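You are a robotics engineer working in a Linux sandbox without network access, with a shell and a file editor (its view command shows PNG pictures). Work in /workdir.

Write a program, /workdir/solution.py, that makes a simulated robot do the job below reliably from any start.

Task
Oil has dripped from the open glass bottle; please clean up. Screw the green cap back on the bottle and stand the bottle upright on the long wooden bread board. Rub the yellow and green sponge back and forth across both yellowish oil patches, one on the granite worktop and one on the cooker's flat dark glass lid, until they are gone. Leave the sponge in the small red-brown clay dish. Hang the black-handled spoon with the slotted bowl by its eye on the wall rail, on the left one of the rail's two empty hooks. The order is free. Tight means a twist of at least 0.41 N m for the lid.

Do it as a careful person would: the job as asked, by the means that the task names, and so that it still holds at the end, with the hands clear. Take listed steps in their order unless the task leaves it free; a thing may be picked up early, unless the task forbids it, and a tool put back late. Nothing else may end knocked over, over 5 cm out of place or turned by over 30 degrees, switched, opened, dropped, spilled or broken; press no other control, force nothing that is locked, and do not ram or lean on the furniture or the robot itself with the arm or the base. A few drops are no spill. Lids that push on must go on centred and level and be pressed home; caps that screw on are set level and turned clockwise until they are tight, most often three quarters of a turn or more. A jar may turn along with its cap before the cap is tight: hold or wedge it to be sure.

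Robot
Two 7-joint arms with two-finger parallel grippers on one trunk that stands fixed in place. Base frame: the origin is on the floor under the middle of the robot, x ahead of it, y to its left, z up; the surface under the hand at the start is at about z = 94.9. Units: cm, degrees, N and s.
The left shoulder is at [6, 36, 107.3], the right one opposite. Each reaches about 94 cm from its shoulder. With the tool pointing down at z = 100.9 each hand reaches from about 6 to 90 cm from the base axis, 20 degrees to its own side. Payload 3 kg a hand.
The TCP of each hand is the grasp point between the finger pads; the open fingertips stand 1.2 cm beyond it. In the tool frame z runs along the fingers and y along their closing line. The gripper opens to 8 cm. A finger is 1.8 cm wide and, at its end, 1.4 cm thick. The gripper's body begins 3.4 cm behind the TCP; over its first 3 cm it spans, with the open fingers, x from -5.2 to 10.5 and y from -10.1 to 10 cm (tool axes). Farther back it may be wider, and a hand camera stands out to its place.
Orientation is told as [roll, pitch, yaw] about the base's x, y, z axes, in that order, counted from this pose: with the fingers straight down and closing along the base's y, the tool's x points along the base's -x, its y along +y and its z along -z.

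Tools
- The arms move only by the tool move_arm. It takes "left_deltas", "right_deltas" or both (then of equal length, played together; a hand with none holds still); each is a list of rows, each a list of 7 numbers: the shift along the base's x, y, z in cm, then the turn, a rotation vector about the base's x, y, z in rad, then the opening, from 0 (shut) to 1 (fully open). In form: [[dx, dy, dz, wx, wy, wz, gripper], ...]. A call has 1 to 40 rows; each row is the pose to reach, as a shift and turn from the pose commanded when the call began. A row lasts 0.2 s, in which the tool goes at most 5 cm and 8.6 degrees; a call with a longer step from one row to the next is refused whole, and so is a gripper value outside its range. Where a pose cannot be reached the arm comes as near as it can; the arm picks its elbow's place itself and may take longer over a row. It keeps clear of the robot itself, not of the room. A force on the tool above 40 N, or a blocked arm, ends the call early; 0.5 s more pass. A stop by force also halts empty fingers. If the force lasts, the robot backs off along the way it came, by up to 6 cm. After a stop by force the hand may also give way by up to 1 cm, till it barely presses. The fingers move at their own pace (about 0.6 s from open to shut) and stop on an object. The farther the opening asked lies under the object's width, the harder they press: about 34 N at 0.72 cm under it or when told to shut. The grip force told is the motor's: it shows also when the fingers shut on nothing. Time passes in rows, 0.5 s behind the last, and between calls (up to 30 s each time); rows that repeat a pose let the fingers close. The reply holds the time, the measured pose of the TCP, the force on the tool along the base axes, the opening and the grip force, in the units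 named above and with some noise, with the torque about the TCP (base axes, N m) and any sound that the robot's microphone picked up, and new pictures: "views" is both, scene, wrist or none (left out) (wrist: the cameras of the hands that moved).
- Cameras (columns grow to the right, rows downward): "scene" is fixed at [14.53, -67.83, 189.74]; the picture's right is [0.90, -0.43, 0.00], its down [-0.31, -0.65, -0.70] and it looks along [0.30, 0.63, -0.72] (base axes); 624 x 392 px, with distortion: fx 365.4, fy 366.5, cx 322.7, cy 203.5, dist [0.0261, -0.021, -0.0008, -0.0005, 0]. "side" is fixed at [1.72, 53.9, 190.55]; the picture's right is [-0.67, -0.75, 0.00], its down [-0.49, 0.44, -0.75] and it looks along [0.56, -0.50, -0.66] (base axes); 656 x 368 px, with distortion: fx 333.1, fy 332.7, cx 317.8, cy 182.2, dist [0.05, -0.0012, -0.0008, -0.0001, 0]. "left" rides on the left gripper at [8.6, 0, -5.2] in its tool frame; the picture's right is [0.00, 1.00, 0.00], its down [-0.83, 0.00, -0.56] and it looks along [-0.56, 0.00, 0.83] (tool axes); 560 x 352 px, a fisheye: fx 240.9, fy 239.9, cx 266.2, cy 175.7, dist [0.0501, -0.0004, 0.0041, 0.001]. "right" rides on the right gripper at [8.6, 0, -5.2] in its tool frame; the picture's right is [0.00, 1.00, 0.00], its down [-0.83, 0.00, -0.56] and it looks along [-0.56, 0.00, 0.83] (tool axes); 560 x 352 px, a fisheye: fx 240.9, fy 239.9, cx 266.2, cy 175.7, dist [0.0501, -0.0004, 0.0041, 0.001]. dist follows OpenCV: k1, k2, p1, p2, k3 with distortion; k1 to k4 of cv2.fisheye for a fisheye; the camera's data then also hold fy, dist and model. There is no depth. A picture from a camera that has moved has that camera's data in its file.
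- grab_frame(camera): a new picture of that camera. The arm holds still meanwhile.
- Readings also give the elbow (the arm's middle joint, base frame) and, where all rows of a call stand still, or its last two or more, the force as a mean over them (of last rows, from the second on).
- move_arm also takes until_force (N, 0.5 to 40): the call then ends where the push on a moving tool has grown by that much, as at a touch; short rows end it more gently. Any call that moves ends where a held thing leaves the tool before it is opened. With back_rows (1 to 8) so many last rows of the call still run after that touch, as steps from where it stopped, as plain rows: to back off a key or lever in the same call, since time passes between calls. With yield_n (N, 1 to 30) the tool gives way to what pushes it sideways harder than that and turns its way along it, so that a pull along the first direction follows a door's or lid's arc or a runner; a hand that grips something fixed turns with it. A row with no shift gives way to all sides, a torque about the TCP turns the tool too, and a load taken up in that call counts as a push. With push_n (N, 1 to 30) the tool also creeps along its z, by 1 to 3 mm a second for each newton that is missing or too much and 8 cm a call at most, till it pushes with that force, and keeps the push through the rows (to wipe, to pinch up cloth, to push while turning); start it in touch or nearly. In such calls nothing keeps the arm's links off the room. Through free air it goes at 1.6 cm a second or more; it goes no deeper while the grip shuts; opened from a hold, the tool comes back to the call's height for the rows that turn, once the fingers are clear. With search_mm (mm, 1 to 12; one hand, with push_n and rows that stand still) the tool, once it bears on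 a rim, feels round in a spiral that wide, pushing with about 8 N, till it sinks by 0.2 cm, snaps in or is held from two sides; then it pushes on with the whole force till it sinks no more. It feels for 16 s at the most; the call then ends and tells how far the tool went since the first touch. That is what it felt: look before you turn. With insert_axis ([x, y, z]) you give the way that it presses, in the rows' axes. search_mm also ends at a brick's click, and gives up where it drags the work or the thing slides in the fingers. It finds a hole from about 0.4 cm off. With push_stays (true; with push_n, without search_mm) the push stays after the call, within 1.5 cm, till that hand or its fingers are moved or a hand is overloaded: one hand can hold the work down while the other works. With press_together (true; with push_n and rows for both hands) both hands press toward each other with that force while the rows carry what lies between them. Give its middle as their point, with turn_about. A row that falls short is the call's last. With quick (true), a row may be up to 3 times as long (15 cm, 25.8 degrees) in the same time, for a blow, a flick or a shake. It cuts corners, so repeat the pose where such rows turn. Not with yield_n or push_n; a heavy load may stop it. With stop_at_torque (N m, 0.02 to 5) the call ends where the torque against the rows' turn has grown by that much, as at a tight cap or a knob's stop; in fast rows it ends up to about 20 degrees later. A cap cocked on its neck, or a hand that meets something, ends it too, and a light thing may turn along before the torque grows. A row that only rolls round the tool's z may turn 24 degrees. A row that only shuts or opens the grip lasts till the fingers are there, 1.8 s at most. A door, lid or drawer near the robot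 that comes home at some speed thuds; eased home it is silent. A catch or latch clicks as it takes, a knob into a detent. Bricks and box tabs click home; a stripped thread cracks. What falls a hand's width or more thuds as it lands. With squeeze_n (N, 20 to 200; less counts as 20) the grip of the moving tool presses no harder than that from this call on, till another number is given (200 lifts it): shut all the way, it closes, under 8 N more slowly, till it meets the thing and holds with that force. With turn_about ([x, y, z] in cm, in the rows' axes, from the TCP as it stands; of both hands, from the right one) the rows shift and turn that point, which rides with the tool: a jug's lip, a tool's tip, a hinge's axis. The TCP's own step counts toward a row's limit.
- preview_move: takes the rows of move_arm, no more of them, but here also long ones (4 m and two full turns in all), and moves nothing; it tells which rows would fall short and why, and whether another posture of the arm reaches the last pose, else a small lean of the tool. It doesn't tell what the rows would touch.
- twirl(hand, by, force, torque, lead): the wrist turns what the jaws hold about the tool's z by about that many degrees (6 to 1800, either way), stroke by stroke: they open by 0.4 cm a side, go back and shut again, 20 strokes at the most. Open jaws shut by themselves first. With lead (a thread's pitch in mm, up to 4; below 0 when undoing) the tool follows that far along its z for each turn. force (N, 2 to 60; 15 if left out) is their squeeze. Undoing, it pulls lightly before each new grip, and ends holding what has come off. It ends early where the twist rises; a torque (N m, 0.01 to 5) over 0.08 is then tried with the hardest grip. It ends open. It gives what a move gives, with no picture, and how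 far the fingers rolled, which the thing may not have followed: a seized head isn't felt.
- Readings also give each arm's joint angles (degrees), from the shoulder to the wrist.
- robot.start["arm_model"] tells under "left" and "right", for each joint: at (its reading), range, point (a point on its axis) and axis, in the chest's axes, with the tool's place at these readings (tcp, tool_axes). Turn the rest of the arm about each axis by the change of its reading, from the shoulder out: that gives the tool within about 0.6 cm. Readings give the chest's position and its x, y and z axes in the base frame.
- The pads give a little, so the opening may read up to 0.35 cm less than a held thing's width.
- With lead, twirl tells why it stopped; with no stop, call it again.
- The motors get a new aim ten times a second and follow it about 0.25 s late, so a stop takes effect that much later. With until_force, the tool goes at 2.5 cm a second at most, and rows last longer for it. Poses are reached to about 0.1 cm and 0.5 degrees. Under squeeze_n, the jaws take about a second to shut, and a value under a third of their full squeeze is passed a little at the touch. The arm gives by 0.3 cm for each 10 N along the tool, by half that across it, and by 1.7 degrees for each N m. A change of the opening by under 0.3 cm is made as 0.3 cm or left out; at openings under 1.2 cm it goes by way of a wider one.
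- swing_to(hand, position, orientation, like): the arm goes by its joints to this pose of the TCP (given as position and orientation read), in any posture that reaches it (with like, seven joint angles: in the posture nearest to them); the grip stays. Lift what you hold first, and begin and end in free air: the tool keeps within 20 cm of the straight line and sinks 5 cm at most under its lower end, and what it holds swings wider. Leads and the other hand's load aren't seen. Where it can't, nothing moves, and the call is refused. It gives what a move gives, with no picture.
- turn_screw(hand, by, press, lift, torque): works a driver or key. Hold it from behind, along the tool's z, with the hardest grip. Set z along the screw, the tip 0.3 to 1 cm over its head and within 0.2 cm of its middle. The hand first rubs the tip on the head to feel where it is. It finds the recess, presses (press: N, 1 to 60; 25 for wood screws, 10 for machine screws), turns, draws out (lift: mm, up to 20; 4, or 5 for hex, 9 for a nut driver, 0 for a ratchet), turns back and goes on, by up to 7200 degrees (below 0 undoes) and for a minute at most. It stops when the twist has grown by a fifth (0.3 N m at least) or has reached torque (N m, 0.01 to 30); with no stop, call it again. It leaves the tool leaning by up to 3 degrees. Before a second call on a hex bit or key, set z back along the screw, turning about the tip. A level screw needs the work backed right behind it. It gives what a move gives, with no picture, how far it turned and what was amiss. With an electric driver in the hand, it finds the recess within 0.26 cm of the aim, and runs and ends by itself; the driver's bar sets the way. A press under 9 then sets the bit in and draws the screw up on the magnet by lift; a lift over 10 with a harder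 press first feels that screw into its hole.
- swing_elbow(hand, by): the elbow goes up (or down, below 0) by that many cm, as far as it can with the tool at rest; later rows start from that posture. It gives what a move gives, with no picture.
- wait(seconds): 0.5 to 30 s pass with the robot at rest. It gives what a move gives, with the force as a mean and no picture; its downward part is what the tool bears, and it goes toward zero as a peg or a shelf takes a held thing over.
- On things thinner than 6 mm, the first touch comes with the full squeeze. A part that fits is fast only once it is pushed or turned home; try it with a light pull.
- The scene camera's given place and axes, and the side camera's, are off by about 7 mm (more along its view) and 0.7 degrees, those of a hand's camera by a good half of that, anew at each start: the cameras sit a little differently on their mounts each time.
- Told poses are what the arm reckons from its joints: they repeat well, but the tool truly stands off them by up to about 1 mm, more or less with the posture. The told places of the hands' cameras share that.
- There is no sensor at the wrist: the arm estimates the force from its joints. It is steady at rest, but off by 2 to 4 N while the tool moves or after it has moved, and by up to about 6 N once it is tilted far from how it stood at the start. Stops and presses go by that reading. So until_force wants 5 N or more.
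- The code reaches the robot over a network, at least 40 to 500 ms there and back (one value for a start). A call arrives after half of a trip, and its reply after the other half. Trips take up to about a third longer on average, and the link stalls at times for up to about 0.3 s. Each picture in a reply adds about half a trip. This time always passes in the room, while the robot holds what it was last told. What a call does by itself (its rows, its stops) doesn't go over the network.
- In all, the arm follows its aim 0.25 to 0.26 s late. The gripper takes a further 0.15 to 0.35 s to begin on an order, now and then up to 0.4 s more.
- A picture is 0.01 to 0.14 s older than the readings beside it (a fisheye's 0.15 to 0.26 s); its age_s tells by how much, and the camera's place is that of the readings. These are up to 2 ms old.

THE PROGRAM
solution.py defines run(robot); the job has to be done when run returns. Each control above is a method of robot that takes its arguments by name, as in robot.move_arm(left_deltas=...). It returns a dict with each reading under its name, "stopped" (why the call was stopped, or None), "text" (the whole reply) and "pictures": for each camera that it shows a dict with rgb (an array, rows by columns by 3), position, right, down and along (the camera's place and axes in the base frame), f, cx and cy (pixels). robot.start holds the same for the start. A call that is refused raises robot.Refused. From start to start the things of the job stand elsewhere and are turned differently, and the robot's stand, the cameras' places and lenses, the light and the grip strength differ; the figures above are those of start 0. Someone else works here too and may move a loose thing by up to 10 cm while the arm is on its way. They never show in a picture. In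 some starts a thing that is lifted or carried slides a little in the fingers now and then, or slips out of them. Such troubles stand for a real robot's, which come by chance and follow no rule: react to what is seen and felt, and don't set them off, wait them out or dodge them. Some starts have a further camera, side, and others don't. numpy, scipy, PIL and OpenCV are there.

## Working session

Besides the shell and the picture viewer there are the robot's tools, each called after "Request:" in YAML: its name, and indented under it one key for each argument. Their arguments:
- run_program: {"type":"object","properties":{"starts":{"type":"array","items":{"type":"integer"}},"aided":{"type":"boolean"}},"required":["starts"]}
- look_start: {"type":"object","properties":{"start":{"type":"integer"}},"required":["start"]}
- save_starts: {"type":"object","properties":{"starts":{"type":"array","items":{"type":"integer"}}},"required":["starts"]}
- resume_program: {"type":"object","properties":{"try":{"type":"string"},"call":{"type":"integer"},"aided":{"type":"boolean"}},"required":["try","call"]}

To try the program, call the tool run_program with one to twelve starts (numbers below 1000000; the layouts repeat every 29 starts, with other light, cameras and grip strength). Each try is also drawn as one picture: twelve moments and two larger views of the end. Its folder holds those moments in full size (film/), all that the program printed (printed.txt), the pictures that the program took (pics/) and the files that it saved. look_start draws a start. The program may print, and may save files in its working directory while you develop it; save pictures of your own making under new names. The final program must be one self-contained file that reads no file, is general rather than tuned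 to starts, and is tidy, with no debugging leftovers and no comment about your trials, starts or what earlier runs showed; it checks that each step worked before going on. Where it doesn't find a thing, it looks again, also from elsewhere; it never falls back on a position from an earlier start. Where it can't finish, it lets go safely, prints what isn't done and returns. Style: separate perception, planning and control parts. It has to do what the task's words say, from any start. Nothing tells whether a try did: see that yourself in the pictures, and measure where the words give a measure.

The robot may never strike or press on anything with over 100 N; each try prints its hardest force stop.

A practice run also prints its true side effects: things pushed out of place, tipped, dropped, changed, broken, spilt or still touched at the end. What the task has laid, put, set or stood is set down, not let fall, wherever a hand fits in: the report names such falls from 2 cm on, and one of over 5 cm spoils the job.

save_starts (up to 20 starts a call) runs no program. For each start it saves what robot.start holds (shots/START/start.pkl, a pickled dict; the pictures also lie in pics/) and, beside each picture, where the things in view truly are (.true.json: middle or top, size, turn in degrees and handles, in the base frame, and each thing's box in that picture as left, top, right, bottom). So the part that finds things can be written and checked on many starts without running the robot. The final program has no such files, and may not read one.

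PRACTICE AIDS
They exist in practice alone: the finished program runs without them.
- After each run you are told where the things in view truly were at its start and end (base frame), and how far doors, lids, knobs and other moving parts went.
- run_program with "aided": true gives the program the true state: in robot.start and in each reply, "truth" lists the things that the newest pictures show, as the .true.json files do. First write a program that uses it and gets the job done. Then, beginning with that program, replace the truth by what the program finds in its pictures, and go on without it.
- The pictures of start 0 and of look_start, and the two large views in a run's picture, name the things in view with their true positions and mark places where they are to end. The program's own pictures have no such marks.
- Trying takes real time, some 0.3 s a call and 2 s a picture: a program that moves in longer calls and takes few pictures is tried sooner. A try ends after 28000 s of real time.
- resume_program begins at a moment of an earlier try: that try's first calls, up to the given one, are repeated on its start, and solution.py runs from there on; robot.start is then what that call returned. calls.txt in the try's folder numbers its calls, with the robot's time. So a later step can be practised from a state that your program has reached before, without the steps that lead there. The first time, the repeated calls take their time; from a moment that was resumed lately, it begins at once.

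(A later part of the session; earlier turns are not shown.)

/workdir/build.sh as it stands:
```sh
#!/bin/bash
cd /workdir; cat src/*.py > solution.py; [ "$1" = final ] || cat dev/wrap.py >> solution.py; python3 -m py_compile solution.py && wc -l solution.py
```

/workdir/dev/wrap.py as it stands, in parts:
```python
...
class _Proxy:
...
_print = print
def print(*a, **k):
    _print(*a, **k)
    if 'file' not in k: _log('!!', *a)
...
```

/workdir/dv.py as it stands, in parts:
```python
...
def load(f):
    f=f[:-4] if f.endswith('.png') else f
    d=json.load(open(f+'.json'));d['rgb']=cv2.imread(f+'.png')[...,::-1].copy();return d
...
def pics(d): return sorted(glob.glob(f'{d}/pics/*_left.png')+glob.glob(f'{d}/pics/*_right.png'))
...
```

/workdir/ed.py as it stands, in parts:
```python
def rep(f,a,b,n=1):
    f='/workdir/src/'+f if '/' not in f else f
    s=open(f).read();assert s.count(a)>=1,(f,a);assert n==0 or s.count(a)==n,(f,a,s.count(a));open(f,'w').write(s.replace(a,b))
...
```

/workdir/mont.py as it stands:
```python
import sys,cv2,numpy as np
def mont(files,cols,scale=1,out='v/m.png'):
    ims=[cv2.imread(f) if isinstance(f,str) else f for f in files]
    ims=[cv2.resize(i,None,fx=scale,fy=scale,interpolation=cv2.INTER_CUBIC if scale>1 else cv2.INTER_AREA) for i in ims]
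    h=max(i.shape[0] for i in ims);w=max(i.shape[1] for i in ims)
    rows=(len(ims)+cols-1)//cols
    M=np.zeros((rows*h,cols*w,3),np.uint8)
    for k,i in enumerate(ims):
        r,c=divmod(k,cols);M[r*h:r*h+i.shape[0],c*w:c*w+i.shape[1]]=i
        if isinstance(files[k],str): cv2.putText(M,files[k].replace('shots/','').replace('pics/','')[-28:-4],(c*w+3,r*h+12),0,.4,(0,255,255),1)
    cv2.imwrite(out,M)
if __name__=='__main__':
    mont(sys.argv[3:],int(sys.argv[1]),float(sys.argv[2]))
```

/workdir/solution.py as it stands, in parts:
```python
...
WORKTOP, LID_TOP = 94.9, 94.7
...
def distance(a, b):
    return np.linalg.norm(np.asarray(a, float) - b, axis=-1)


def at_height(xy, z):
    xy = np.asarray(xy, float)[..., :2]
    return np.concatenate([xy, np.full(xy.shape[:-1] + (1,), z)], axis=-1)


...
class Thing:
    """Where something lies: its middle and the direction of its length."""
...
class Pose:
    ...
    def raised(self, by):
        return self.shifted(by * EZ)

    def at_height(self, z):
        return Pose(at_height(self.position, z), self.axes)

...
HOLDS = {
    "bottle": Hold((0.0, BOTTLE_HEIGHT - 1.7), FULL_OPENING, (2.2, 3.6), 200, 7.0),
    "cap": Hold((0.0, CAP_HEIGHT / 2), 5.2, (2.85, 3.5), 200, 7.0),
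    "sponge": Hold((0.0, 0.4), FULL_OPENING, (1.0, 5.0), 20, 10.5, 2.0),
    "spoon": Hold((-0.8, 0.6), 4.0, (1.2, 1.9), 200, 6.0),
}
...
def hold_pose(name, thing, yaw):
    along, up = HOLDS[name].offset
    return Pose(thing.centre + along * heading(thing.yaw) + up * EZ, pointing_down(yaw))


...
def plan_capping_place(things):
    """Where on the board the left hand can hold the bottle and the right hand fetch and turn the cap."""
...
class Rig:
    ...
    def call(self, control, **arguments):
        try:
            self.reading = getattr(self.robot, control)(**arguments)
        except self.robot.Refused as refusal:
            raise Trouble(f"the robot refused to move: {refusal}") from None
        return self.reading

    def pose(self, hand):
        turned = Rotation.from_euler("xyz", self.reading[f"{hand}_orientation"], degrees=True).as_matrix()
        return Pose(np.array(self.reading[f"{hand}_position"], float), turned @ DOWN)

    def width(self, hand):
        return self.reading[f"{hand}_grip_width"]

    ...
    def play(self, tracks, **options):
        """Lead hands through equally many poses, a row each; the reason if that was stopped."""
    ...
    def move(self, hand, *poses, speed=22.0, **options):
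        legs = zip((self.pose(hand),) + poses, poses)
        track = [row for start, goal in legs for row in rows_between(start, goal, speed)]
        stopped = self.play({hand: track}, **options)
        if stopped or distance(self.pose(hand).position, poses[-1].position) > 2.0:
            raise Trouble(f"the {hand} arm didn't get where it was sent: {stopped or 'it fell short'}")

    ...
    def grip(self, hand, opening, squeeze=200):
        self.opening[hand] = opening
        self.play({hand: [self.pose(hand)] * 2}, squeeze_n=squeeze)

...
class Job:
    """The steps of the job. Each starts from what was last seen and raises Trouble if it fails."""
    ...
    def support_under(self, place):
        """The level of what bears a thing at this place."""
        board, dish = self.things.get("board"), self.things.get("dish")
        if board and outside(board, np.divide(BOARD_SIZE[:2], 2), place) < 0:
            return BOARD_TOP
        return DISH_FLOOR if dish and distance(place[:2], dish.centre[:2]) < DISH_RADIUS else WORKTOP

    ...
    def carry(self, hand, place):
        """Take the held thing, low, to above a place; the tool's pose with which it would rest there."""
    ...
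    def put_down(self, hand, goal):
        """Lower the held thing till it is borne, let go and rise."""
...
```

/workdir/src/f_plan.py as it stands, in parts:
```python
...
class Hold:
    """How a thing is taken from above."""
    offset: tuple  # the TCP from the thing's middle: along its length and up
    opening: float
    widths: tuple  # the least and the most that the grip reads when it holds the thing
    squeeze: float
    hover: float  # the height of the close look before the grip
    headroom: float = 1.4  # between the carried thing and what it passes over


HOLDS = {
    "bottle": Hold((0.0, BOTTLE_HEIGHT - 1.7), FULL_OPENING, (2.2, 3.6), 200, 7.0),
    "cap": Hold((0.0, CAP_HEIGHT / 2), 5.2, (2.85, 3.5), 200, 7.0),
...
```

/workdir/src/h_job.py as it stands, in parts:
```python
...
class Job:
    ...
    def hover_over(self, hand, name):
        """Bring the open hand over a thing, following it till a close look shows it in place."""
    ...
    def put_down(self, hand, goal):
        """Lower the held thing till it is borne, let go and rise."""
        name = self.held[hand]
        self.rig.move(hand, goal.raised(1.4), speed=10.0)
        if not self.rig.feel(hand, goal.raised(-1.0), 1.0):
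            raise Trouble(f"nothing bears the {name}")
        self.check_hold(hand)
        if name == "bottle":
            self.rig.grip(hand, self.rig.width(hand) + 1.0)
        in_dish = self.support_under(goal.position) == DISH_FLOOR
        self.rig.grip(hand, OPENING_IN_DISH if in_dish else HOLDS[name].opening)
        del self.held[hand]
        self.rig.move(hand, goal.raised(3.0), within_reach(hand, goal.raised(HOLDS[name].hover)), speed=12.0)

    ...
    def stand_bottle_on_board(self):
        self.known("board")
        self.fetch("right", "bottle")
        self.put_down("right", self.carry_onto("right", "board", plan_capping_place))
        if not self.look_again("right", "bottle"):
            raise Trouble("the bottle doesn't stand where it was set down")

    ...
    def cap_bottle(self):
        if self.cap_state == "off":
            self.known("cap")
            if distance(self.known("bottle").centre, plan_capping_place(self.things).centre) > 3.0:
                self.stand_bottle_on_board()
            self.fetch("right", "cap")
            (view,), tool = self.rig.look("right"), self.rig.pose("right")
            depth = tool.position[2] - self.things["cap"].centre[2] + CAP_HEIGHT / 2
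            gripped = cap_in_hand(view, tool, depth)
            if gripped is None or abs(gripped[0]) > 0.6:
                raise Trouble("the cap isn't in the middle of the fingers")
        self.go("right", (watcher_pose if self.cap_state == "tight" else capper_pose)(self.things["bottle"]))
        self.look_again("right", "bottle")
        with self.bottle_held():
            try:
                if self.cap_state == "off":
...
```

View /workdir/runs/024_start726842/film.png

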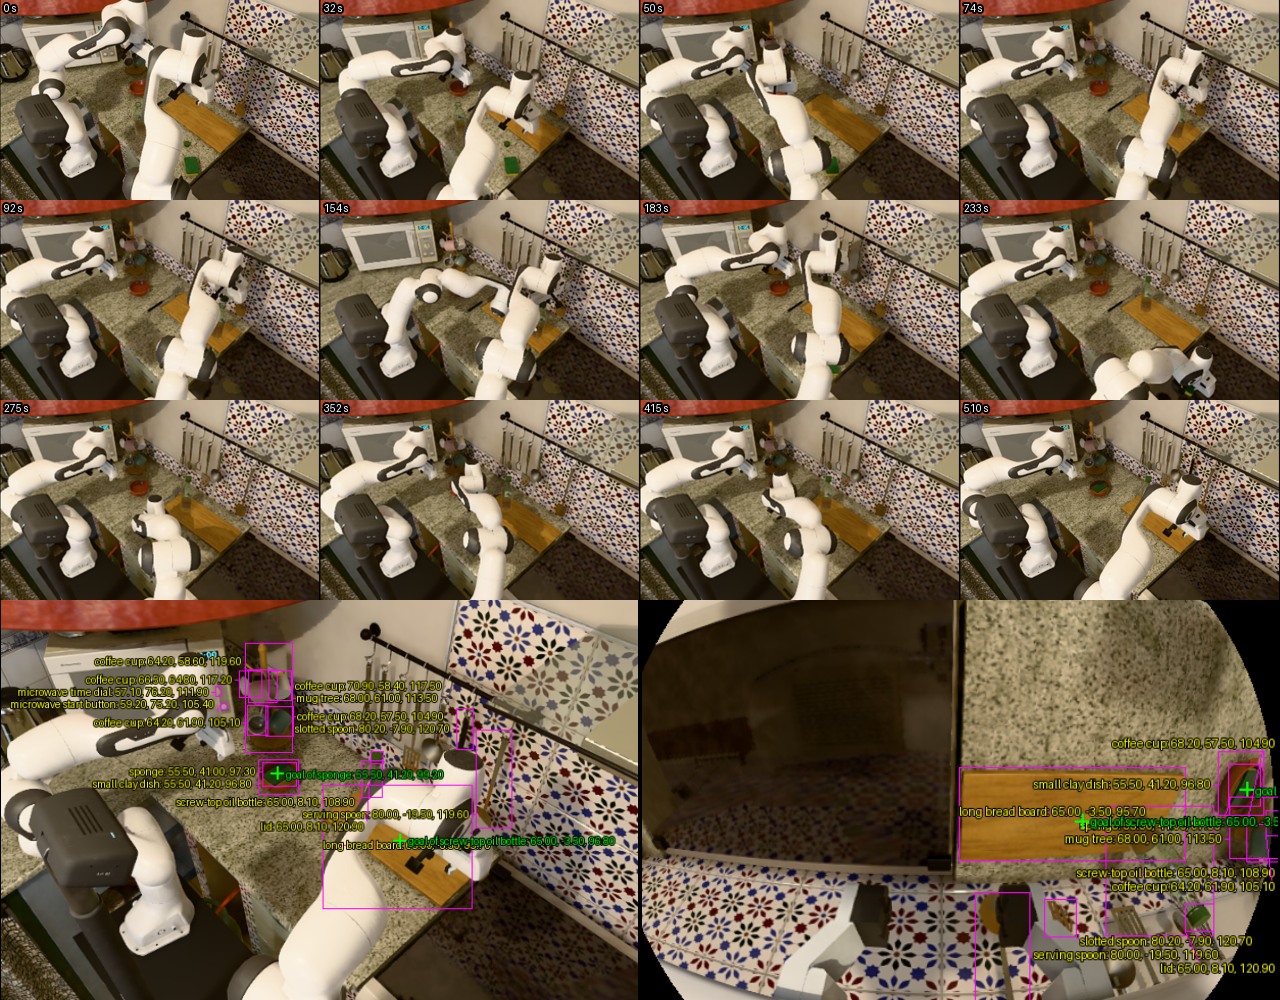

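```bash
cd /workdir; for d in runs/019* runs/020* runs/021*; do echo $d $(grep ^LIFT $d/solution.py); cat $d/printed.txt | cut -c1-260; done; grep -n -E "stand_bottle|T bottle" runs/023_start785789/log.txt | cut -c1-230 | head -24; python3 - <<'E'
from dv import *
d='runs/024_start726842'
for f in pics(d)[-34:]:
    j=json.load(open(f[:-4]+'.json'))
    if j['position'][2]<120: print(os.path.basename(f),np.array(j['position']))
E
```

```text
runs/019_start785789
moved [ 74.77   3.24 105.97] 5.88 [1.6, -3.4, -2.1] [-0.16, -0.37, 0.42] [('bottle', [75.7, 1.9, 109.0], 19), ('lid', [74.0, 5.5, 120.3], 19)]
seen [ 74.76   3.24 106.01] 5.88 [1.4, -2.7, -1.3] [-0.28, -0.26, 0.53] [('bottle', [75.8, 1.9, 109.0], 18), ('lid', [74.1, 5.2, 120.4], 18)]
[{'name': 'screw-top oil bottle', 'centre': [75.8, 1.9, 109.0], 'size': [6.6, 6.6, 24.8], 'yaw': -148.0, 'tilt': 18, 'foot_top_z': [96.1, 121.9]}, {'name': 'lid', 'centre': [74.1, 5.2, 120.4], 'size': [3.3, 3.3, 1.6], 'yaw': -13.0, 'tilt': 18, 'foot_top_z': [1
runs/020_start785789 LIFT=1.0
moved [ 74.77   3.22 106.05] [ 0.52 -0.85 -0.  ] 5.72 [2.3, -3.2, -5.4] [('bottle', [75.9, 1.6, 109.1], 15), ('lid', [74.4, 4.3, 120.6], 15)]
down [ 74.75   3.26 106.04] [ 0.52 -0.85 -0.  ] 5.72 [1.4, -3.2, -5.3] [('bottle', [75.9, 1.6, 109.1], 15), ('lid', [74.4, 4.4, 120.6], 15)]
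righted [ 75.83   1.48 106.44] [ 0.51 -0.84 -0.2 ] 5.72 [0.9, -3.2, 3.5] [('bottle', [77.3, -0.8, 109.0], 2), ('lid', [77.2, -0.4, 120.9], 2)]
open [ 75.83   1.46 106.45] [ 0.51 -0.84 -0.2 ] 8.0 [0.7, -2.2, -1.5] [('bottle', [77.4, -1.2, 108.9], 0), ('lid', [77.4, -1.2, 120.9], 0)]
back [ 71.76   8.2  107.65] [ 0.51 -0.83 -0.21] 8.0 [3.3, -0.9, -2.4] [('bottle', [77.4, -1.2, 108.9], 0), ('lid', [77.4, -1.2, 120.9], 0)]
runs/021_start785789 LIFT=1.9
moved [ 74.81   3.25 106.97] [ 0.52 -0.85  0.  ] 5.72 [2.4, -1.3, -2.6] [('bottle', [76.1, 1.3, 109.1], 14), ('lid', [74.9, 3.9, 120.7], 14)]
down [ 74.8    3.24 106.96] [ 0.52 -0.85  0.  ] 5.72 [2.4, -1.3, -1.6] [('bottle', [76.1, 1.3, 109.1], 14), ('lid', [74.9, 3.8, 120.7], 14)]
righted [ 75.84   1.41 107.35] [ 0.51 -0.84 -0.19] 5.68 [0.2, -1.1, 3.0] [('bottle', [77.4, -0.9, 109.0], 2), ('lid', [77.3, -0.4, 120.9], 2)]
open [ 75.84   1.39 107.35] [ 0.51 -0.84 -0.19] 8.0 [-0.1, -0.4, -3.0] [('bottle', [77.5, -1.4, 108.9], 0), ('lid', [77.5, -1.4, 120.9], 0)]
back [ 71.78   8.18 108.51] [ 0.51 -0.84 -0.2 ] 8.0 [1.6, 0.4, -1.5] [('bottle', [77.5, -1.4, 108.9], 0), ('lid', [77.5, -1.4, 120.9], 0)]
1:      T bottle [ 51.7   7.6 107.3] tilt 0 yaw -109.0
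53:17 t40.1 cap_bottle/stand_bottle_on_board/fetch/take/hover_over/park/go/move L [34.0, 42.0, 121.0] [0.0, 0.4, 0.1] F [-1.0, 0.9, 0.2] M [-0.08, -0.25, 0.11] w 8.0 0.0 q [  6 -50 -11 140  -9  90  -1]  
54:18 t43.0 cap_bottle/stand_bottle_on_board/fetch/take/hover_over/go/move R [51.76, 7.48, 124.93] [-0.1, -0.1, 29.8] F [-0.3, -0.2, -2.1] M [0.17, -0.01, 0.07] w 8.0 0.0 q [29 16 18 72 -5 93 16]  
55:19 t43.8 cap_bottle/stand_bottle_on_board/fetch/take/hover_over/look_again/look R [51.78, 7.46, 124.94] [-0.1, -0.2, 29.8] F [-0.1, -0.3, -2.0] M [0.19, -0.01, 0.12] w 8.0 0.0 q [29 16 18 72 -5 93 16]  
57:20 t45.4 cap_bottle/stand_bottle_on_board/fetch/take/move R [51.8, 7.57, 121.05] [-0.1, -0.1, 30.3] F [-0.2, -0.9, -2.1] M [0.16, 0.02, 0.26] w 8.0 0.1 q [29 14 18 80 -4 86 16]  
58:21 t47.4 cap_bottle/stand_bottle_on_board/fetch/take/feel R [51.78, 7.6, 117.99] [-0.2, 0.0, 29.8] F [-1.0, -0.5, -1.0] M [0.23, -0.06, 0.26] w 8.0 0.1 q [28 14 18 85 -4 82 16]  
59:22 t49.0 cap_bottle/stand_bottle_on_board/fetch/take/grip R [51.76, 7.62, 118.0] [0.1, 0.0, 29.8] F [-1.3, 0.1, -0.9] M [0.07, -0.22, 0.05] w 2.64 44.1 q [28 14 18 85 -4 82 16]  
61:23 t53.4 cap_bottle/stand_bottle_on_board/carry_onto/carry/move R [70.77, -24.33, 120.94] [0.1, 0.0, 0.3] F [-0.5, -0.3, -5.6] M [0.06, 0.09, 0.08] w 2.6 43.7 q [ 8 20  2 72 -1 89 10]  
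62:      T bottle [ 70.7 -24.2 109.8] tilt 0 yaw -135.0
63:24 t54.2 cap_bottle/stand_bottle_on_board/carry_onto/look R [70.78, -24.31, 120.98] [0.1, 0.0, 0.3] F [-0.6, -0.3, -6.0] M [0.03, 0.08, 0.06] w 2.6 43.9 q [ 8 20  2 72 -1 89 10]  
65:25 t55.1 cap_bottle/stand_bottle_on_board/put_down/move R [70.78, -24.34, 121.01] [0.1, 0.1, -0.2] F [-0.6, -0.5, -6.3] M [0.05, 0.0, 0.07] w 2.6 44.3 q [ 8 20  2 71 -1 89 11]  
66:26 t57.5 cap_bottle/stand_bottle_on_board/put_down/feel R [70.76, -24.32, 120.02] [0.0, 0.0, -0.2] F [0.4, -0.6, -4.1] M [0.21, 0.23, 0.05] w 2.6 43.8 q [ 8 19  2 74 -1 87 11] stopped in row 9 (right hand): the force on the too
67:      T bottle [ 70.7 -24.2 108.9] tilt 0 yaw -135.0
68:27 t58.7 cap_bottle/stand_bottle_on_board/put_down/grip R [70.76, -24.33, 120.02] [0.0, 0.0, -0.2] F [0.3, -0.6, -2.1] M [0.26, 0.17, 0.11] w 3.6 0.1 q [ 8 19  2 74 -1 87 11]  
69:28 t60.1 cap_bottle/stand_bottle_on_board/put_down/grip R [70.75, -24.33, 120.02] [0.0, 0.0, -0.2] F [0.3, -0.6, -2.1] M [0.24, 0.2, 0.1] w 8.0 0.0 q [ 8 19  2 74 -1 87 11]  
70:29 t62.1 cap_bottle/stand_bottle_on_board/put_down/move R [70.7, -24.34, 126.59] [0.0, 0.0, -0.2] F [-0.8, -1.0, -2.6] M [0.27, -0.02, -0.04] w 8.0 0.0 q [  9  24   2  56  -1 100  11]  
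71:30 t62.9 cap_bottle/stand_bottle_on_board/look_again/look R [70.71, -24.34, 126.58] [0.0, 0.0, -0.2] F [-0.6, -1.3, -2.7] M [0.27, 0.05, -0.08] w 8.0 0.0 q [  9  24   2  56  -1 100  11]  
92:      T bottle [ 70.9 -24.2 108.9] tilt 0 yaw -135.0
109:      T bottle [ 75.   -1.  109.9] tilt 0 yaw -120.0
112:      T bottle [ 75.   -1.  108.9] tilt 0 yaw -120.0
185:      T bottle [ 75.2  -0.9 108.9] tilt 0 yaw -120.0
191:      T bottle [ 75.3   3.  109.8] tilt 1 yaw -118.0
194:      T bottle [ 75.2   2.9 108.9] tilt 1 yaw -117.0
084_right.png [ 32.69 -28.29 112.56]
136_left.png [ 30.62   6.08 112.57]
142_left.png [ 46.88  41.07 108.02]
147_left.png [ 46.95  40.94 113.26]
151_right.png [ 43.81  23.15 107.5 ]
174_right.png [ 35.07  22.23 107.42]
198_right.png [ 34.53  22.38 107.48]
```

```bash
cd /workdir; cat > t42.py <<'E'
from dv import *
def carrypic(d):
    for f in pics(d)[12:]:
        j=json.load(open(f[:-4]+'.json'));p=j['position']
        if 'right' in f and 125.9<p[2]<127.8 and p[0]>48 and p[1]<-10 and abs(j['along'][1])<.05 and abs(j['along'][0]-.56)<.05: return f
if __name__=='__main__':
    from PIL import Image
    ds=sorted(glob.glob('runs/024_*')+glob.glob('runs/018_*'))
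    im=Image.new('RGB',(200*8,330*3))
    for i,d in enumerate(ds):
        f=carrypic(d);print(f)
        im.paste(Image.open(f).crop((166,0,366,330)),(200*(i%8),330*(i//8)))
    im.save('v/m.png')
E
python3 t42.py | wc -l
```

```text
24
```

View /workdir/v/m.png

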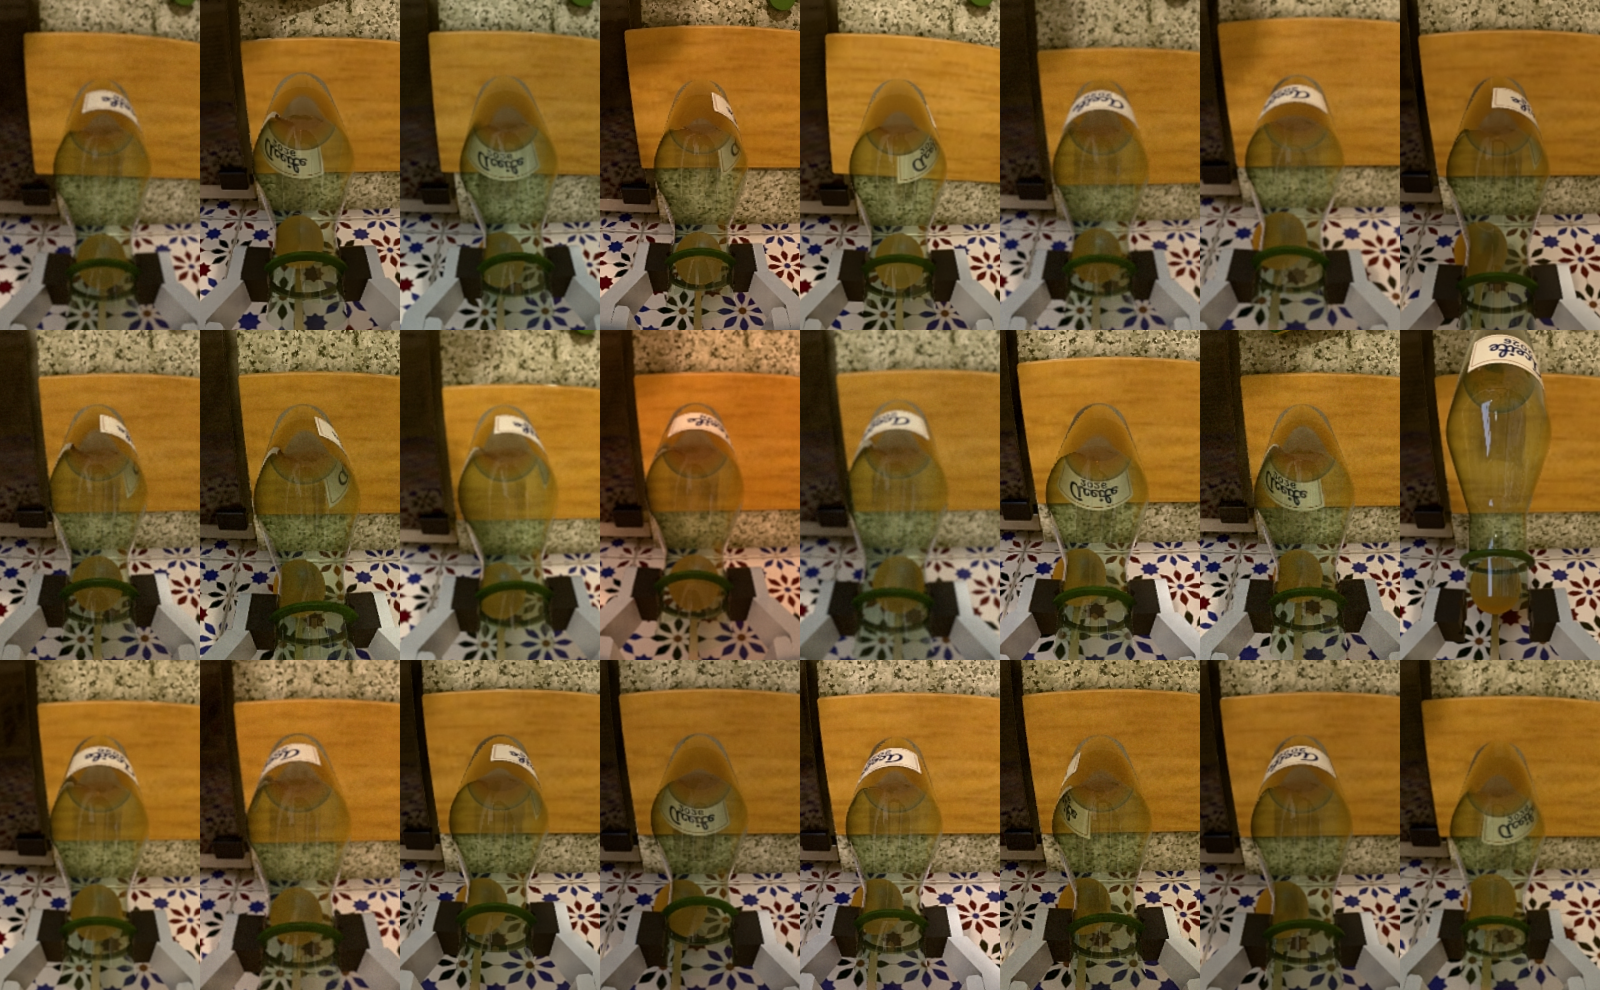

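```bash
cd /workdir; cp -r src /tmp/src_v024; python3 - <<'E'
from ed import rep
import inspect,ed;print(inspect.getsource(ed))
E
cat > dev/t_carry.py <<'E'


def run(robot):
    j = Job(_Proxy(robot)); r = j.rig; r.opening.update(right=0.0); j.held['right'] = 'bottle'
    HOLDS['bottle'].headroom = HEAD
    def tell(tag):
        r.play({'right': [r.pose('right')] * 2}, views='wrist')
        _print(tag, r.pose('right').position, r.width('right'), r.reading['right_force'], r.reading['right_ft_torque'], [(t['name'][-6:], t['centre'], t.get('tilt'), t.get('foot_top_z')) for t in r.reading['truth'] if t['name'] in ('long bread board', 'screw-top oil bottle')])
    j.things['board'] = Thing(np.array([70, -8.5, 96.2]), -89); j.things['bottle'] = Thing(np.array([38.6, 7.7, WORKTOP]))
    j.things['cap'] = Thing(np.array([52, -15, 95.7]))
    goal = j.carry('right', plan_capping_place(j.things)); tell('carried')
    j.put_down('right', goal); tell('put')
E
./build.sh; cat dev/t_carry.py >> solution.py; echo "HEAD=1.4" >> solution.py
```

```text
def rep(f,a,b,n=1):
    f='/workdir/src/'+f if '/' not in f else f
    s=open(f).read();assert s.count(a)>=1,(f,a);assert n==0 or s.count(a)==n,(f,a,s.count(a));open(f,'w').write(s.replace(a,b))
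def func(f,name,new):
    """replace a def (top-level or method) by new text"""
    import re
    f='/workdir/src/'+f;L=open(f).read().split('\n')
    i=[k for k,l in enumerate(L) if re.match(r'\s*def %s\('%name,l)];assert len(i)==1,(name,i);i=i[0]
    ind=len(L[i])-len(L[i].lstrip());j=i+1
    while j<len(L) and (not L[j].strip() or len(L[j])-len(L[j].lstrip())>ind): j+=1
    k=j
    while not L[j-1].strip(): j-=1
    if new.strip(): L[i:j]=new.strip('\n').split('\n')
    else: L[i:k]=[]
    open(f,'w').write('\n'.join(L))

1731 solution.py
```

Request:
resume_program:
  try: "024_start54698"
  call: 22
  aided: true

```text
start 54698: the program ran to its end; ended at 67 s after 8 calls; force stops 0; side effects: oil bottle tipped; spilled 18 ml or g; something was spilt; picture: runs/025_start54698/film.png
truly, at the start (base frame, cm): screw-top oil bottle middle [38.6, 7.7, 107.3], turned -74.0 degrees; long bread board middle [70.0, -8.5, 95.7], turned -89.0 degrees; sponge middle [42.9, -26.2, 96.5]; small clay dish middle [56.8, 32.7, 96.8], turned -18.0 degrees; slotted spoon middle [66.6, 18.2, 95.7], turned -90.0 degrees; tool rail hook 6 top [84.8, -13.0, 137.1], turned -90.0 degrees
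truly, at the end (base frame, cm): screw-top oil bottle middle [44.1, -5.4, 98.2], turned -99.0 degrees; long bread board middle [70.0, -8.5, 95.7], turned -89.0 degrees; sponge middle [42.7, -25.9, 96.5]; small clay dish middle [56.8, 32.7, 96.8], turned -18.0 degrees; slotted spoon middle [66.6, 18.2, 95.7], turned -90.0 degrees; tool rail hook 6 top [84.8, -13.0, 137.1], turned -90.0 degrees; serving spoon middle [85.0, -24.5, 119.6], turned -90.0 degrees; tea strainer middle [85.0, -5.5, 127.1], turned -90.0 degrees; potato masher middle [85.1, 2.5, 122.6], turned -90.0 degrees; coffee cup middle [69.2, 53.6, 119.6], turned 71.0 degrees; bottle opener middle [85.1, 8.7, 126.5], turned -90.0 degrees; microwave time dial middle [62.1, 71.2, 111.9], turned to -0.0 degrees (shut 0.0, open 330.0); coffee cup middle [69.2, 56.9, 105.1], turned 7.0 degrees; lid middle [52.3, -0.1, 95.7], turned -49.0 degrees; coffee cup middle [71.5, 59.8, 117.2], turned -58.0 degrees; microwave stop button middle [60.2, 72.6, 105.4], slid to -0.0 (shut 0.0, open 0.3)
truly, parts that move: microwave time dial turns from 0 (shut) to 330 (open) degrees: -0 at the start, -0 to -0 on the way, -0 at the end; microwave stop button slides from 0 (shut) to 3 (open) mm: -0 at the start, -0 to -0 on the way, -0 at the end; microwave start button slides from 0 (shut) to 3 (open) mm: -0 at the start, -0 to -0 on the way, -0 at the end
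carried [ 67.32 -24.16 121.04] 2.66 [-0.3, 0.4, -2.6] [-0.12, -0.05, 0.08] [('bottle', [62.4, -24.0, 108.8], 23, [95.7, 122.0]), (' board', [70.0, -8.5, 95.7], 0, [94.9, 96.5])]
put [ 67.29 -24.08 126.66] 7.99 [0.1, -1.2, -2.9] [0.25, -0.05, 0.05] [('bottle', [44.1, -5.4, 98.2], 90, [94.8, 101.6]), (' board', [70.0, -8.5, 95.7], 0, [94.9, 96.5])]
```

```bash
cd /workdir; python3 - <<'E'
from ed import rep
rep('f_plan.py','''    headroom: float = 1.4  # between the carried thing and what it passes over
''','''    headroom: float = 1.4  # under the carried thing, which may slide down in the fingers
''')
rep('f_plan.py','FULL_OPENING, (2.2, 3.6), 200, 7.0),','FULL_OPENING, (2.2, 3.6), 200, 7.0, 2.8),')
rep('h_job.py','self.rig.move(hand, goal.raised(1.4), speed=10.0)','self.rig.move(hand, goal.raised(HOLDS[name].headroom), speed=10.0)')
rep('h_job.py','''                self.stand_bottle_on_board()
''','''                self.stand_bottle_on_board()
            else:
                self.hover_over("right", "bottle")
''')
E
./build.sh; cat dev/t_carry.py >> solution.py; echo "HEAD=2.8" >> solution.py
```

```text
1733 solution.py
```

Request:
resume_program:
  try: "024_start54698"
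  call: 22
  aided: true

```text
start 54698: the program ran to its end; ended at 70 s after 8 calls; force stops 0; side effects: none; picture: runs/026_start54698/film.png
truly, at the start (base frame, cm): screw-top oil bottle middle [38.6, 7.7, 107.3], turned -74.0 degrees; long bread board middle [70.0, -8.5, 95.7], turned -89.0 degrees; sponge middle [42.9, -26.2, 96.5]; small clay dish middle [56.8, 32.7, 96.8], turned -18.0 degrees; slotted spoon middle [66.6, 18.2, 95.7], turned -90.0 degrees; tool rail hook 6 top [84.8, -13.0, 137.1], turned -90.0 degrees
truly, at the end (base frame, cm): screw-top oil bottle middle [67.3, -24.2, 108.9], turned -117.0 degrees; long bread board middle [70.0, -8.5, 95.7], turned -89.0 degrees; sponge middle [42.9, -26.2, 96.5]; small clay dish middle [56.8, 32.7, 96.8], turned -18.0 degrees; slotted spoon middle [66.6, 18.2, 95.7], turned -90.0 degrees; tool rail hook 6 top [84.8, -13.0, 137.1], turned -90.0 degrees; serving spoon middle [85.0, -24.5, 119.6], turned -90.0 degrees; tea strainer middle [85.0, -5.5, 127.1], turned -90.0 degrees; potato masher middle [85.1, 2.5, 122.6], turned -90.0 degrees; lid middle [52.0, -15.0, 95.7], turned -90.0 degrees; coffee cup middle [69.2, 53.6, 119.6], turned 71.0 degrees; bottle opener middle [85.1, 8.7, 126.5], turned -90.0 degrees; microwave time dial middle [62.1, 71.2, 111.9], turned to -0.0 degrees (shut 0.0, open 330.0); coffee cup middle [69.2, 56.9, 105.1], turned 7.0 degrees; coffee cup middle [71.5, 59.8, 117.2], turned -58.0 degrees; microwave stop button middle [60.2, 72.6, 105.4], slid to -0.0 (shut 0.0, open 0.3)
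truly, parts that move: microwave time dial turns from 0 (shut) to 330 (open) degrees: -0 at the start, -0 to -0 on the way, -0 at the end; microwave stop button slides from 0 (shut) to 3 (open) mm: -0 at the start, -0 to -0 on the way, -0 at the end; microwave start button slides from 0 (shut) to 3 (open) mm: -0 at the start, -0 to -0 on the way, -0 at the end
carried [ 67.36 -24.17 122.35] 2.7 [-2.1, -0.6, -5.8] [0.07, -0.28, 0.05] [('bottle', [67.3, -24.1, 111.4], 0, [99.0, 123.8]), (' board', [70.0, -8.5, 95.7], 0, [94.9, 96.5])]
put [ 67.24 -24.14 126.59] 8.0 [0.6, -0.4, -2.3] [0.19, 0.05, -0.12] [('bottle', [67.3, -24.2, 108.9], 0, [96.5, 121.3]), (' board', [70.0, -8.5, 95.7], 0, [94.9, 96.5])]
```

```bash
cd /workdir; cat > dev/t_carry2.py <<'E'


def run(robot):
    j = Job(_Proxy(robot)); r = j.rig; r.opening.update(right=0.0); j.held['right'] = 'bottle'
    def tell(tag):
        r.play({'right': [r.pose('right')] * 2}, views='wrist')
        t = [t for t in r.reading['truth'] if t['name'] == 'screw-top oil bottle'][0]
        _print(tag, r.pose('right').position, r.width('right'), t['centre'], 'tilt', t.get('tilt'), 'slide %.2f' % (distance(t['centre'], r.pose('right').position) - 10.7))
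        return Thing(at_height(t['centre'], j.support_under(np.array(t['centre']))))
    def take(extra=0.0):
        g = hold_pose('bottle', j.things['bottle'], 0).raised(extra)
        r.move('right', g.raised(3), g, speed=8); j.held['right'] = 'bottle'; r.grip('right', 0.0)
    j.things['board'] = Thing(np.array([70, -8.5, 96.2]), -89); home = j.things['bottle'] = Thing(np.array([38.6, 7.7, WORKTOP]))
    j.things['cap'] = Thing(np.array([52, -15, 95.7])); there = plan_capping_place(j.things)
    HOLDS['bottle'].headroom = 2.7
    for k, place in enumerate([there, home, there, home]):
        try:
            goal = j.carry('right', place); tell('carried')
            j.put_down('right', goal)
        except Trouble as e:
            _print(e); j.held.pop('right', None); r.grip('right', 8.0); r.move('right', r.pose('right').raised(3))
        HOLDS['bottle'].headroom = 2.8
        j.things['bottle'] = tell('put'); take(1.7 if k == 1 else 0.0)
    for step in ((0, 0), (2.0, -2.0), (-2.0, 2.0)):
        r.move('right', r.pose('right').raised(4.4), speed=14)
        shares = np.cumsum([1 / 3, 2 / 3, 1, 1, 1, 1, 1 / 2])
        rows = [[step[0] * s, step[1] * s, 0, 0, 0, 0, 0.0 if n < 2 else 1.0] for n, s in enumerate(shares)]
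        r.call('move_arm', right_deltas=rows); r.opening['right'] = 8.0; j.held.pop('right', None)
        _print([l for l in r.reading['text'].split('\n') if 'sound' in l or 'heard' in l])
        r.move('right', r.pose('right').raised(3)); r.call('wait', seconds=1.5)
        j.things['bottle'] = tell('dropped %s' % (step,)); take()
    r.grip('right', 8.0); r.move('right', r.pose('right').raised(6))
E
./build.sh; cat dev/t_carry2.py >> solution.py
```

```text
1733 solution.py
```

Request:
resume_program:
  try: "024_start54698"
  call: 22
  aided: true

```text
start 54698: the program ran to its end; ended at 170 s after 59 calls; force stops 0; side effects: screw-top oil bottle was let fall 3 cm into its place; picture: runs/027_start54698/film.png
truly, at the start (base frame, cm): screw-top oil bottle middle [38.6, 7.7, 107.3], turned -74.0 degrees; long bread board middle [70.0, -8.5, 95.7], turned -89.0 degrees; sponge middle [42.9, -26.2, 96.5]; small clay dish middle [56.8, 32.7, 96.8], turned -18.0 degrees; slotted spoon middle [66.6, 18.2, 95.7], turned -90.0 degrees; tool rail hook 6 top [84.8, -13.0, 137.1], turned -90.0 degrees
truly, at the end (base frame, cm): screw-top oil bottle middle [39.8, 6.7, 107.3], turned -119.0 degrees; long bread board middle [70.0, -8.5, 95.7], turned -89.0 degrees; sponge middle [42.9, -26.2, 96.5]; small clay dish middle [56.8, 32.7, 96.8], turned -18.0 degrees; slotted spoon middle [66.6, 18.2, 95.7], turned -90.0 degrees; tool rail hook 6 top [84.8, -13.0, 137.1], turned -90.0 degrees; coffee cup middle [69.2, 53.6, 119.6], turned 71.0 degrees; lid middle [52.0, -15.0, 95.7], turned -90.0 degrees; microwave time dial middle [62.1, 71.2, 111.9], turned to -0.0 degrees (shut 0.0, open 330.0); coffee cup middle [69.2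, 56.9, 105.1], turned 7.0 degrees; coffee cup middle [71.5, 59.8, 117.2], turned -58.0 degrees; microwave stop button middle [60.2, 72.6, 105.4], slid to -0.0 (shut 0.0, open 0.3); coffee cup middle [75.9, 53.4, 117.5], turned -164.0 degrees; coffee cup middle [73.2, 52.5, 104.9], turned 137.0 degrees; microwave start button middle [64.2, 70.2, 105.4], slid to -0.0 (shut 0.0, open 0.3)
truly, parts that move: microwave time dial turns from 0 (shut) to 330 (open) degrees: -0 at the start, -0 to -0 on the way, -0 at the end; microwave stop button slides from 0 (shut) to 3 (open) mm: -0 at the start, -0 to -0 on the way, -0 at the end; microwave start button slides from 0 (shut) to 3 (open) mm: -0 at the start, -0 to -0 on the way, -0 at the end
carried [ 67.3  -24.14 122.22] 2.71 [67.2, -24.1, 111.5] tilt 1 slide 0.02
put [ 67.24 -24.15 126.64] 8.0 [67.4, -24.1, 108.9] tilt 0 slide 7.04
carried [ 38.59   7.69 122.47] 2.71 [38.5, 7.7, 111.8] tilt 0 slide -0.03
put [ 38.51   7.67 124.99] 8.0 [38.6, 7.8, 107.3] tilt 0 slide 6.99
the right arm didn't get where it was sent: stopped in row 5 (right hand): the held thing left the tool; the commanded pose is now the measured one
put [ 39.6    6.68 125.42] 8.0 [38.5, 7.7, 107.3] tilt 0 slide 7.48
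carried [ 38.61   7.69 122.35] 2.71 [38.6, 7.7, 111.6] tilt 0 slide 0.05
put [ 38.62   7.61 125.01] 7.99 [38.6, 7.7, 107.3] tilt 0 slide 7.01
[]
dropped (0, 0) [ 38.61   7.75 125.38] 7.98 [38.6, 7.8, 107.3] tilt 0 slide 7.38
[]
dropped (2.0, -2.0) [ 49.6   -3.23 125.36] 7.98 [42.7, 3.8, 107.3] tilt 0 slide 9.87
[]
dropped (-2.0, 2.0) [ 31.69  14.78 125.44] 8.0 [39.8, 6.6, 107.3] tilt 0 slide 10.79
```

```bash
cd /workdir; sed -E 's/ M \[[^]]*\]//; s/ q \[[^]]*\]//' runs/027_start54698/log.txt | cut -c1-175 | grep -v -E "^!!|^[0-9]+ t[0-9.]+  R" | head -90
```

```text
      T bottle [ 38.6   7.7 107.3] tilt 0 yaw -74.0
      T board [70.  -8.5 95.7] tilt 0 yaw -89.0
      T sponge [ 42.9 -26.2  96.5] tilt None yaw None
      T dish [56.8 32.7 96.8] tilt 0 yaw -18.0
      T spoon [66.6 18.2 95.7] tilt 90 yaw -90.0
      T lid [ 52.  -15.   95.7] tilt 0 yaw -90.0
    = plan_capping_place (([ 67.27, -24.11,  96.5 ]), 0.0)  0.0s
1 t57.3 carry/move R [67.3, -24.15, 122.21] [0.3, 0.0, 0.2] F [-0.8, -0.3, -5.8] w 2.71 41.4  
      T bottle [ 67.2 -24.1 111.5] tilt 1 yaw -119.0
      T opener [ 85.1   8.7 126.5] tilt 0 yaw -90.0
3 t59.4 put_down/move R [67.27, -24.1, 122.31] [-0.1, -0.3, -0.2] F [-0.6, -1.3, -6.7] w 2.71 40.6  
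4 t63.4 put_down/feel R [67.29, -24.13, 119.67] [0.1, -0.1, -0.1] F [0.6, 0.4, -2.1] w 2.71 41.4 stopped in row 16 (right hand): the force on the tool changed by as much as wa
      T bottle [ 67.2 -24.1 108.9] tilt 1 yaw -119.0
5 t64.9 put_down/grip R [67.29, -24.13, 119.67] [0.1, -0.2, -0.1] F [0.5, 0.2, 1.0] w 3.71 0.1  
      T bottle [ 67.4 -24.1 108.9] tilt 0 yaw -119.0
6 t66.9 put_down/grip R [67.29, -24.11, 119.63] [-0.2, 0.2, 0.3] F [-0.3, 0.5, -0.6] w 8.0 0.1  
7 t69.0 put_down/move R [67.24, -24.15, 126.66] [0.2, -0.2, -0.2] F [-0.6, -0.4, -1.2] w 8.0 0.0  
9 t72.7 take/move R [67.44, -24.08, 119.57] [-0.1, 0.2, 0.0] F [0.5, -0.2, 0.9] w 8.0 0.0  
10 t74.4 take/grip R [67.44, -24.06, 119.58] [-0.1, 0.1, 0.1] F [0.6, -0.6, 0.9] w 2.71 40.9  
11 t79.3 carry/move R [38.57, 7.7, 122.47] [-0.1, 0.1, 0.1] F [1.4, -1.6, -4.0] w 2.71 41.1  
      T bottle [ 38.5   7.7 111.8] tilt 0 yaw -119.0
13 t81.8 put_down/move R [38.65, 7.71, 120.71] [-0.1, 0.1, 0.1] F [-0.3, 0.1, -3.7] w 2.71 40.9  
      T bottle [ 38.6   7.7 110. ] tilt 0 yaw -119.0
14 t85.9 put_down/feel R [38.58, 7.72, 118.0] [0.1, -0.1, -0.3] F [0.5, -0.2, -3.2] w 2.71 41.4 stopped in row 17 (right hand): the force on the tool changed by as much as was
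      T bottle [ 38.5   7.7 107.3] tilt 0 yaw -119.0
15 t87.4 put_down/grip R [38.58, 7.72, 118.0] [0.1, -0.1, -0.3] F [0.1, -0.3, -0.6] w 3.71 0.1  
16 t89.6 put_down/grip R [38.58, 7.71, 118.0] [0.1, -0.1, -0.3] F [0.1, -0.3, -0.5] w 8.0 0.1  
17 t91.7 put_down/move R [38.5, 7.66, 125.01] [0.1, -0.2, 0.2] F [0.7, -0.8, -0.9] w 8.0 0.1  
19 t95.2 take/move R [38.66, 7.76, 119.7] [0.0, -0.1, -0.3] F [0.8, 0.5, 2.3] w 8.0 0.1  
20 t96.9 take/grip R [38.67, 7.76, 119.73] [0.1, -0.1, -0.3] F [0.8, 0.3, 2.2] w 2.68 41.0  
21 t98.4 carry/move R [39.65, 6.67, 122.39] [0.1, 0.0, -0.3] F [0.2, 0.2, -0.3] w 0.0 32.0 stopped in row 5 (right hand): the held thing left the tool; the commanded pose is n
22 t100.3 grip R [39.61, 6.7, 122.42] [0.1, -0.1, -0.3] F [0.1, 0.2, -0.2] w 8.0 0.1  
23 t101.6 move R [39.6, 6.68, 125.45] [0.1, -0.1, -0.3] F [-0.1, -1.3, -2.6] w 8.0 0.0  
25 t105.3 take/move R [38.54, 7.69, 118.03] [0.0, 0.0, 0.2] F [0.2, -0.3, 0.9] w 8.0 0.1  
26 t107.0 take/grip R [38.55, 7.69, 118.03] [0.0, 0.0, 0.2] F [0.2, -0.4, 0.9] w 2.71 40.8  
27 t108.7 carry/move R [38.6, 7.66, 122.44] [-0.1, 0.0, -0.4] F [-0.8, -0.8, -6.0] w 2.71 40.9  
      T bottle [ 38.5   7.7 111.7] tilt 0 yaw -120.0
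29 t111.2 put_down/move R [38.57, 7.76, 120.8] [-0.1, 0.0, 0.1] F [1.2, -0.3, -3.7] w 2.71 40.8  
      T bottle [ 38.5   7.8 110.1] tilt 0 yaw -119.0
30 t115.5 put_down/feel R [38.58, 7.69, 118.04] [0.1, -0.2, 0.1] F [-0.3, -1.1, -3.2] w 2.71 41.4 stopped in row 18 (right hand): the force on the tool changed by as much as w
      T bottle [ 38.6   7.7 107.3] tilt 0 yaw -119.0
31 t116.8 put_down/grip R [38.59, 7.69, 118.04] [0.1, -0.2, 0.1] F [-0.7, -1.4, -0.3] w 3.71 0.0  
32 t118.3 put_down/grip R [38.59, 7.69, 118.04] [0.1, -0.2, 0.1] F [-0.6, -1.4, -0.3] w 7.99 0.0  
33 t120.4 put_down/move R [38.61, 7.61, 125.02] [0.2, 0.5, 0.2] F [-0.8, 1.1, -2.6] w 7.99 0.0  
35 t124.1 take/move R [38.64, 7.78, 118.02] [0.1, -0.1, -0.3] F [0.6, -1.4, 0.2] w 7.99 0.0  
36 t126.2 take/grip R [38.65, 7.76, 118.03] [0.1, -0.2, -0.3] F [0.5, -1.9, 0.4] w 2.71 41.0  
37 t127.7 move R [38.61, 7.74, 122.41] [0.1, -0.1, -0.4] F [0.4, 0.0, -6.0] w 2.71 40.4  
      T bottle [ 38.6   7.7 111.7] tilt 0 yaw -119.0
      T bottle [ 38.6   7.8 107.3] tilt 0 yaw -119.0
39 t131.7 move R [38.61, 7.75, 125.38] [0.2, -0.2, -0.3] F [-0.4, -0.3, -2.7] w 7.98 0.0  
42 t137.6 take/move R [38.58, 7.81, 117.98] [-0.2, 0.1, 0.2] F [0.3, -0.6, 1.0] w 7.98 0.1  
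43 t139.3 take/grip R [38.6, 7.78, 117.97] [-0.1, 0.1, 0.2] F [0.3, -0.9, 1.1] w 2.71 40.8  
44 t140.8 move R [38.6, 7.77, 122.43] [-0.2, 0.1, 0.1] F [0.7, -0.2, -7.5] w 2.71 41.5  
      T bottle [ 38.6   7.8 111.8] tilt 0 yaw -119.0
      T bottle [ 42.7   3.8 107.3] tilt 0 yaw -119.0
46 t144.2 move R [49.61, -3.23, 125.38] [-0.2, -0.1, 0.2] F [0.7, -0.2, -1.5] w 7.98 0.0  
49 t150.9 take/move R [42.68, 3.85, 118.04] [-0.3, -0.1, 0.2] F [-0.3, -0.4, 1.0] w 7.98 0.1  
50 t152.8 take/grip R [42.69, 3.84, 118.06] [0.0, 0.1, 0.0] F [-0.2, -0.8, 0.6] w 2.71 40.9  
51 t154.3 move R [42.72, 3.82, 122.47] [0.0, 0.1, 0.0] F [1.3, 0.1, -8.0] w 2.71 41.2  
      T bottle [ 42.7   3.8 111.7] tilt 0 yaw -119.0
      T bottle [ 39.8   6.6 107.3] tilt 0 yaw -119.0
53 t157.7 move R [31.69, 14.78, 125.46] [0.1, -0.1, -0.2] F [0.4, 0.6, -2.5] w 8.0 0.0  
56 t164.6 take/move R [39.84, 6.63, 117.98] [-0.2, 0.3, -0.1] F [0.5, -0.9, 1.0] w 8.0 0.2  
57 t166.3 take/grip R [39.82, 6.67, 117.99] [-0.2, 0.3, -0.1] F [0.2, 0.2, -0.8] w 2.71 41.0  
58 t168.0 grip R [39.82, 6.67, 117.98] [-0.2, 0.3, -0.1] F [0.5, -0.1, -1.1] w 7.99 0.0  
59 t169.5 move R [39.85, 6.67, 123.99] [-0.2, 0.3, -0.1] F [-1.8, 0.3, -2.4] w 7.99 0.0  
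```

```bash
cd /workdir; cat > dev/t_carry3.py <<'E'


def run(robot):
    j = Job(_Proxy(robot)); r = j.rig; r.opening.update(right=0.0); j.held['right'] = 'bottle'
    def tell(tag):
        r.play({'right': [r.pose('right')] * 2}, views='wrist')
        t = [t for t in r.reading['truth'] if t['name'] == 'screw-top oil bottle'][0]
        _print(tag, r.pose('right').position, r.width('right'), t['centre'], t['foot_top_z'], 'tilt', t.get('tilt'), 'slide %.2f' % (distance(t['centre'], r.pose('right').position) - 10.7))
    j.things['board'] = Thing(np.array([70, -8.5, 96.2]), -89); j.things['bottle'] = Thing(np.array([38.6, 7.7, WORKTOP]))
    j.things['cap'] = Thing(np.array([52, -15, 95.7])); there = plan_capping_place(j.things)
    HOLDS['bottle'].headroom = 1.4
    play = r.play
    r.play = lambda tracks, **o: play({h: [p for p in t if p.position[0] < 55.0] for h, t in tracks.items()}, **o)
    try: j.carry('right', there)
    except Trouble as e: _print(e)
    r.play = play; tell('short of board')
    HOLDS['bottle'].headroom = 2.8
    goal = j.carry('right', there); tell('carried')
    j.put_down('right', goal); tell('put')
E
./build.sh; cat dev/t_carry3.py >> solution.py
```

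```text
1733 solution.py
```

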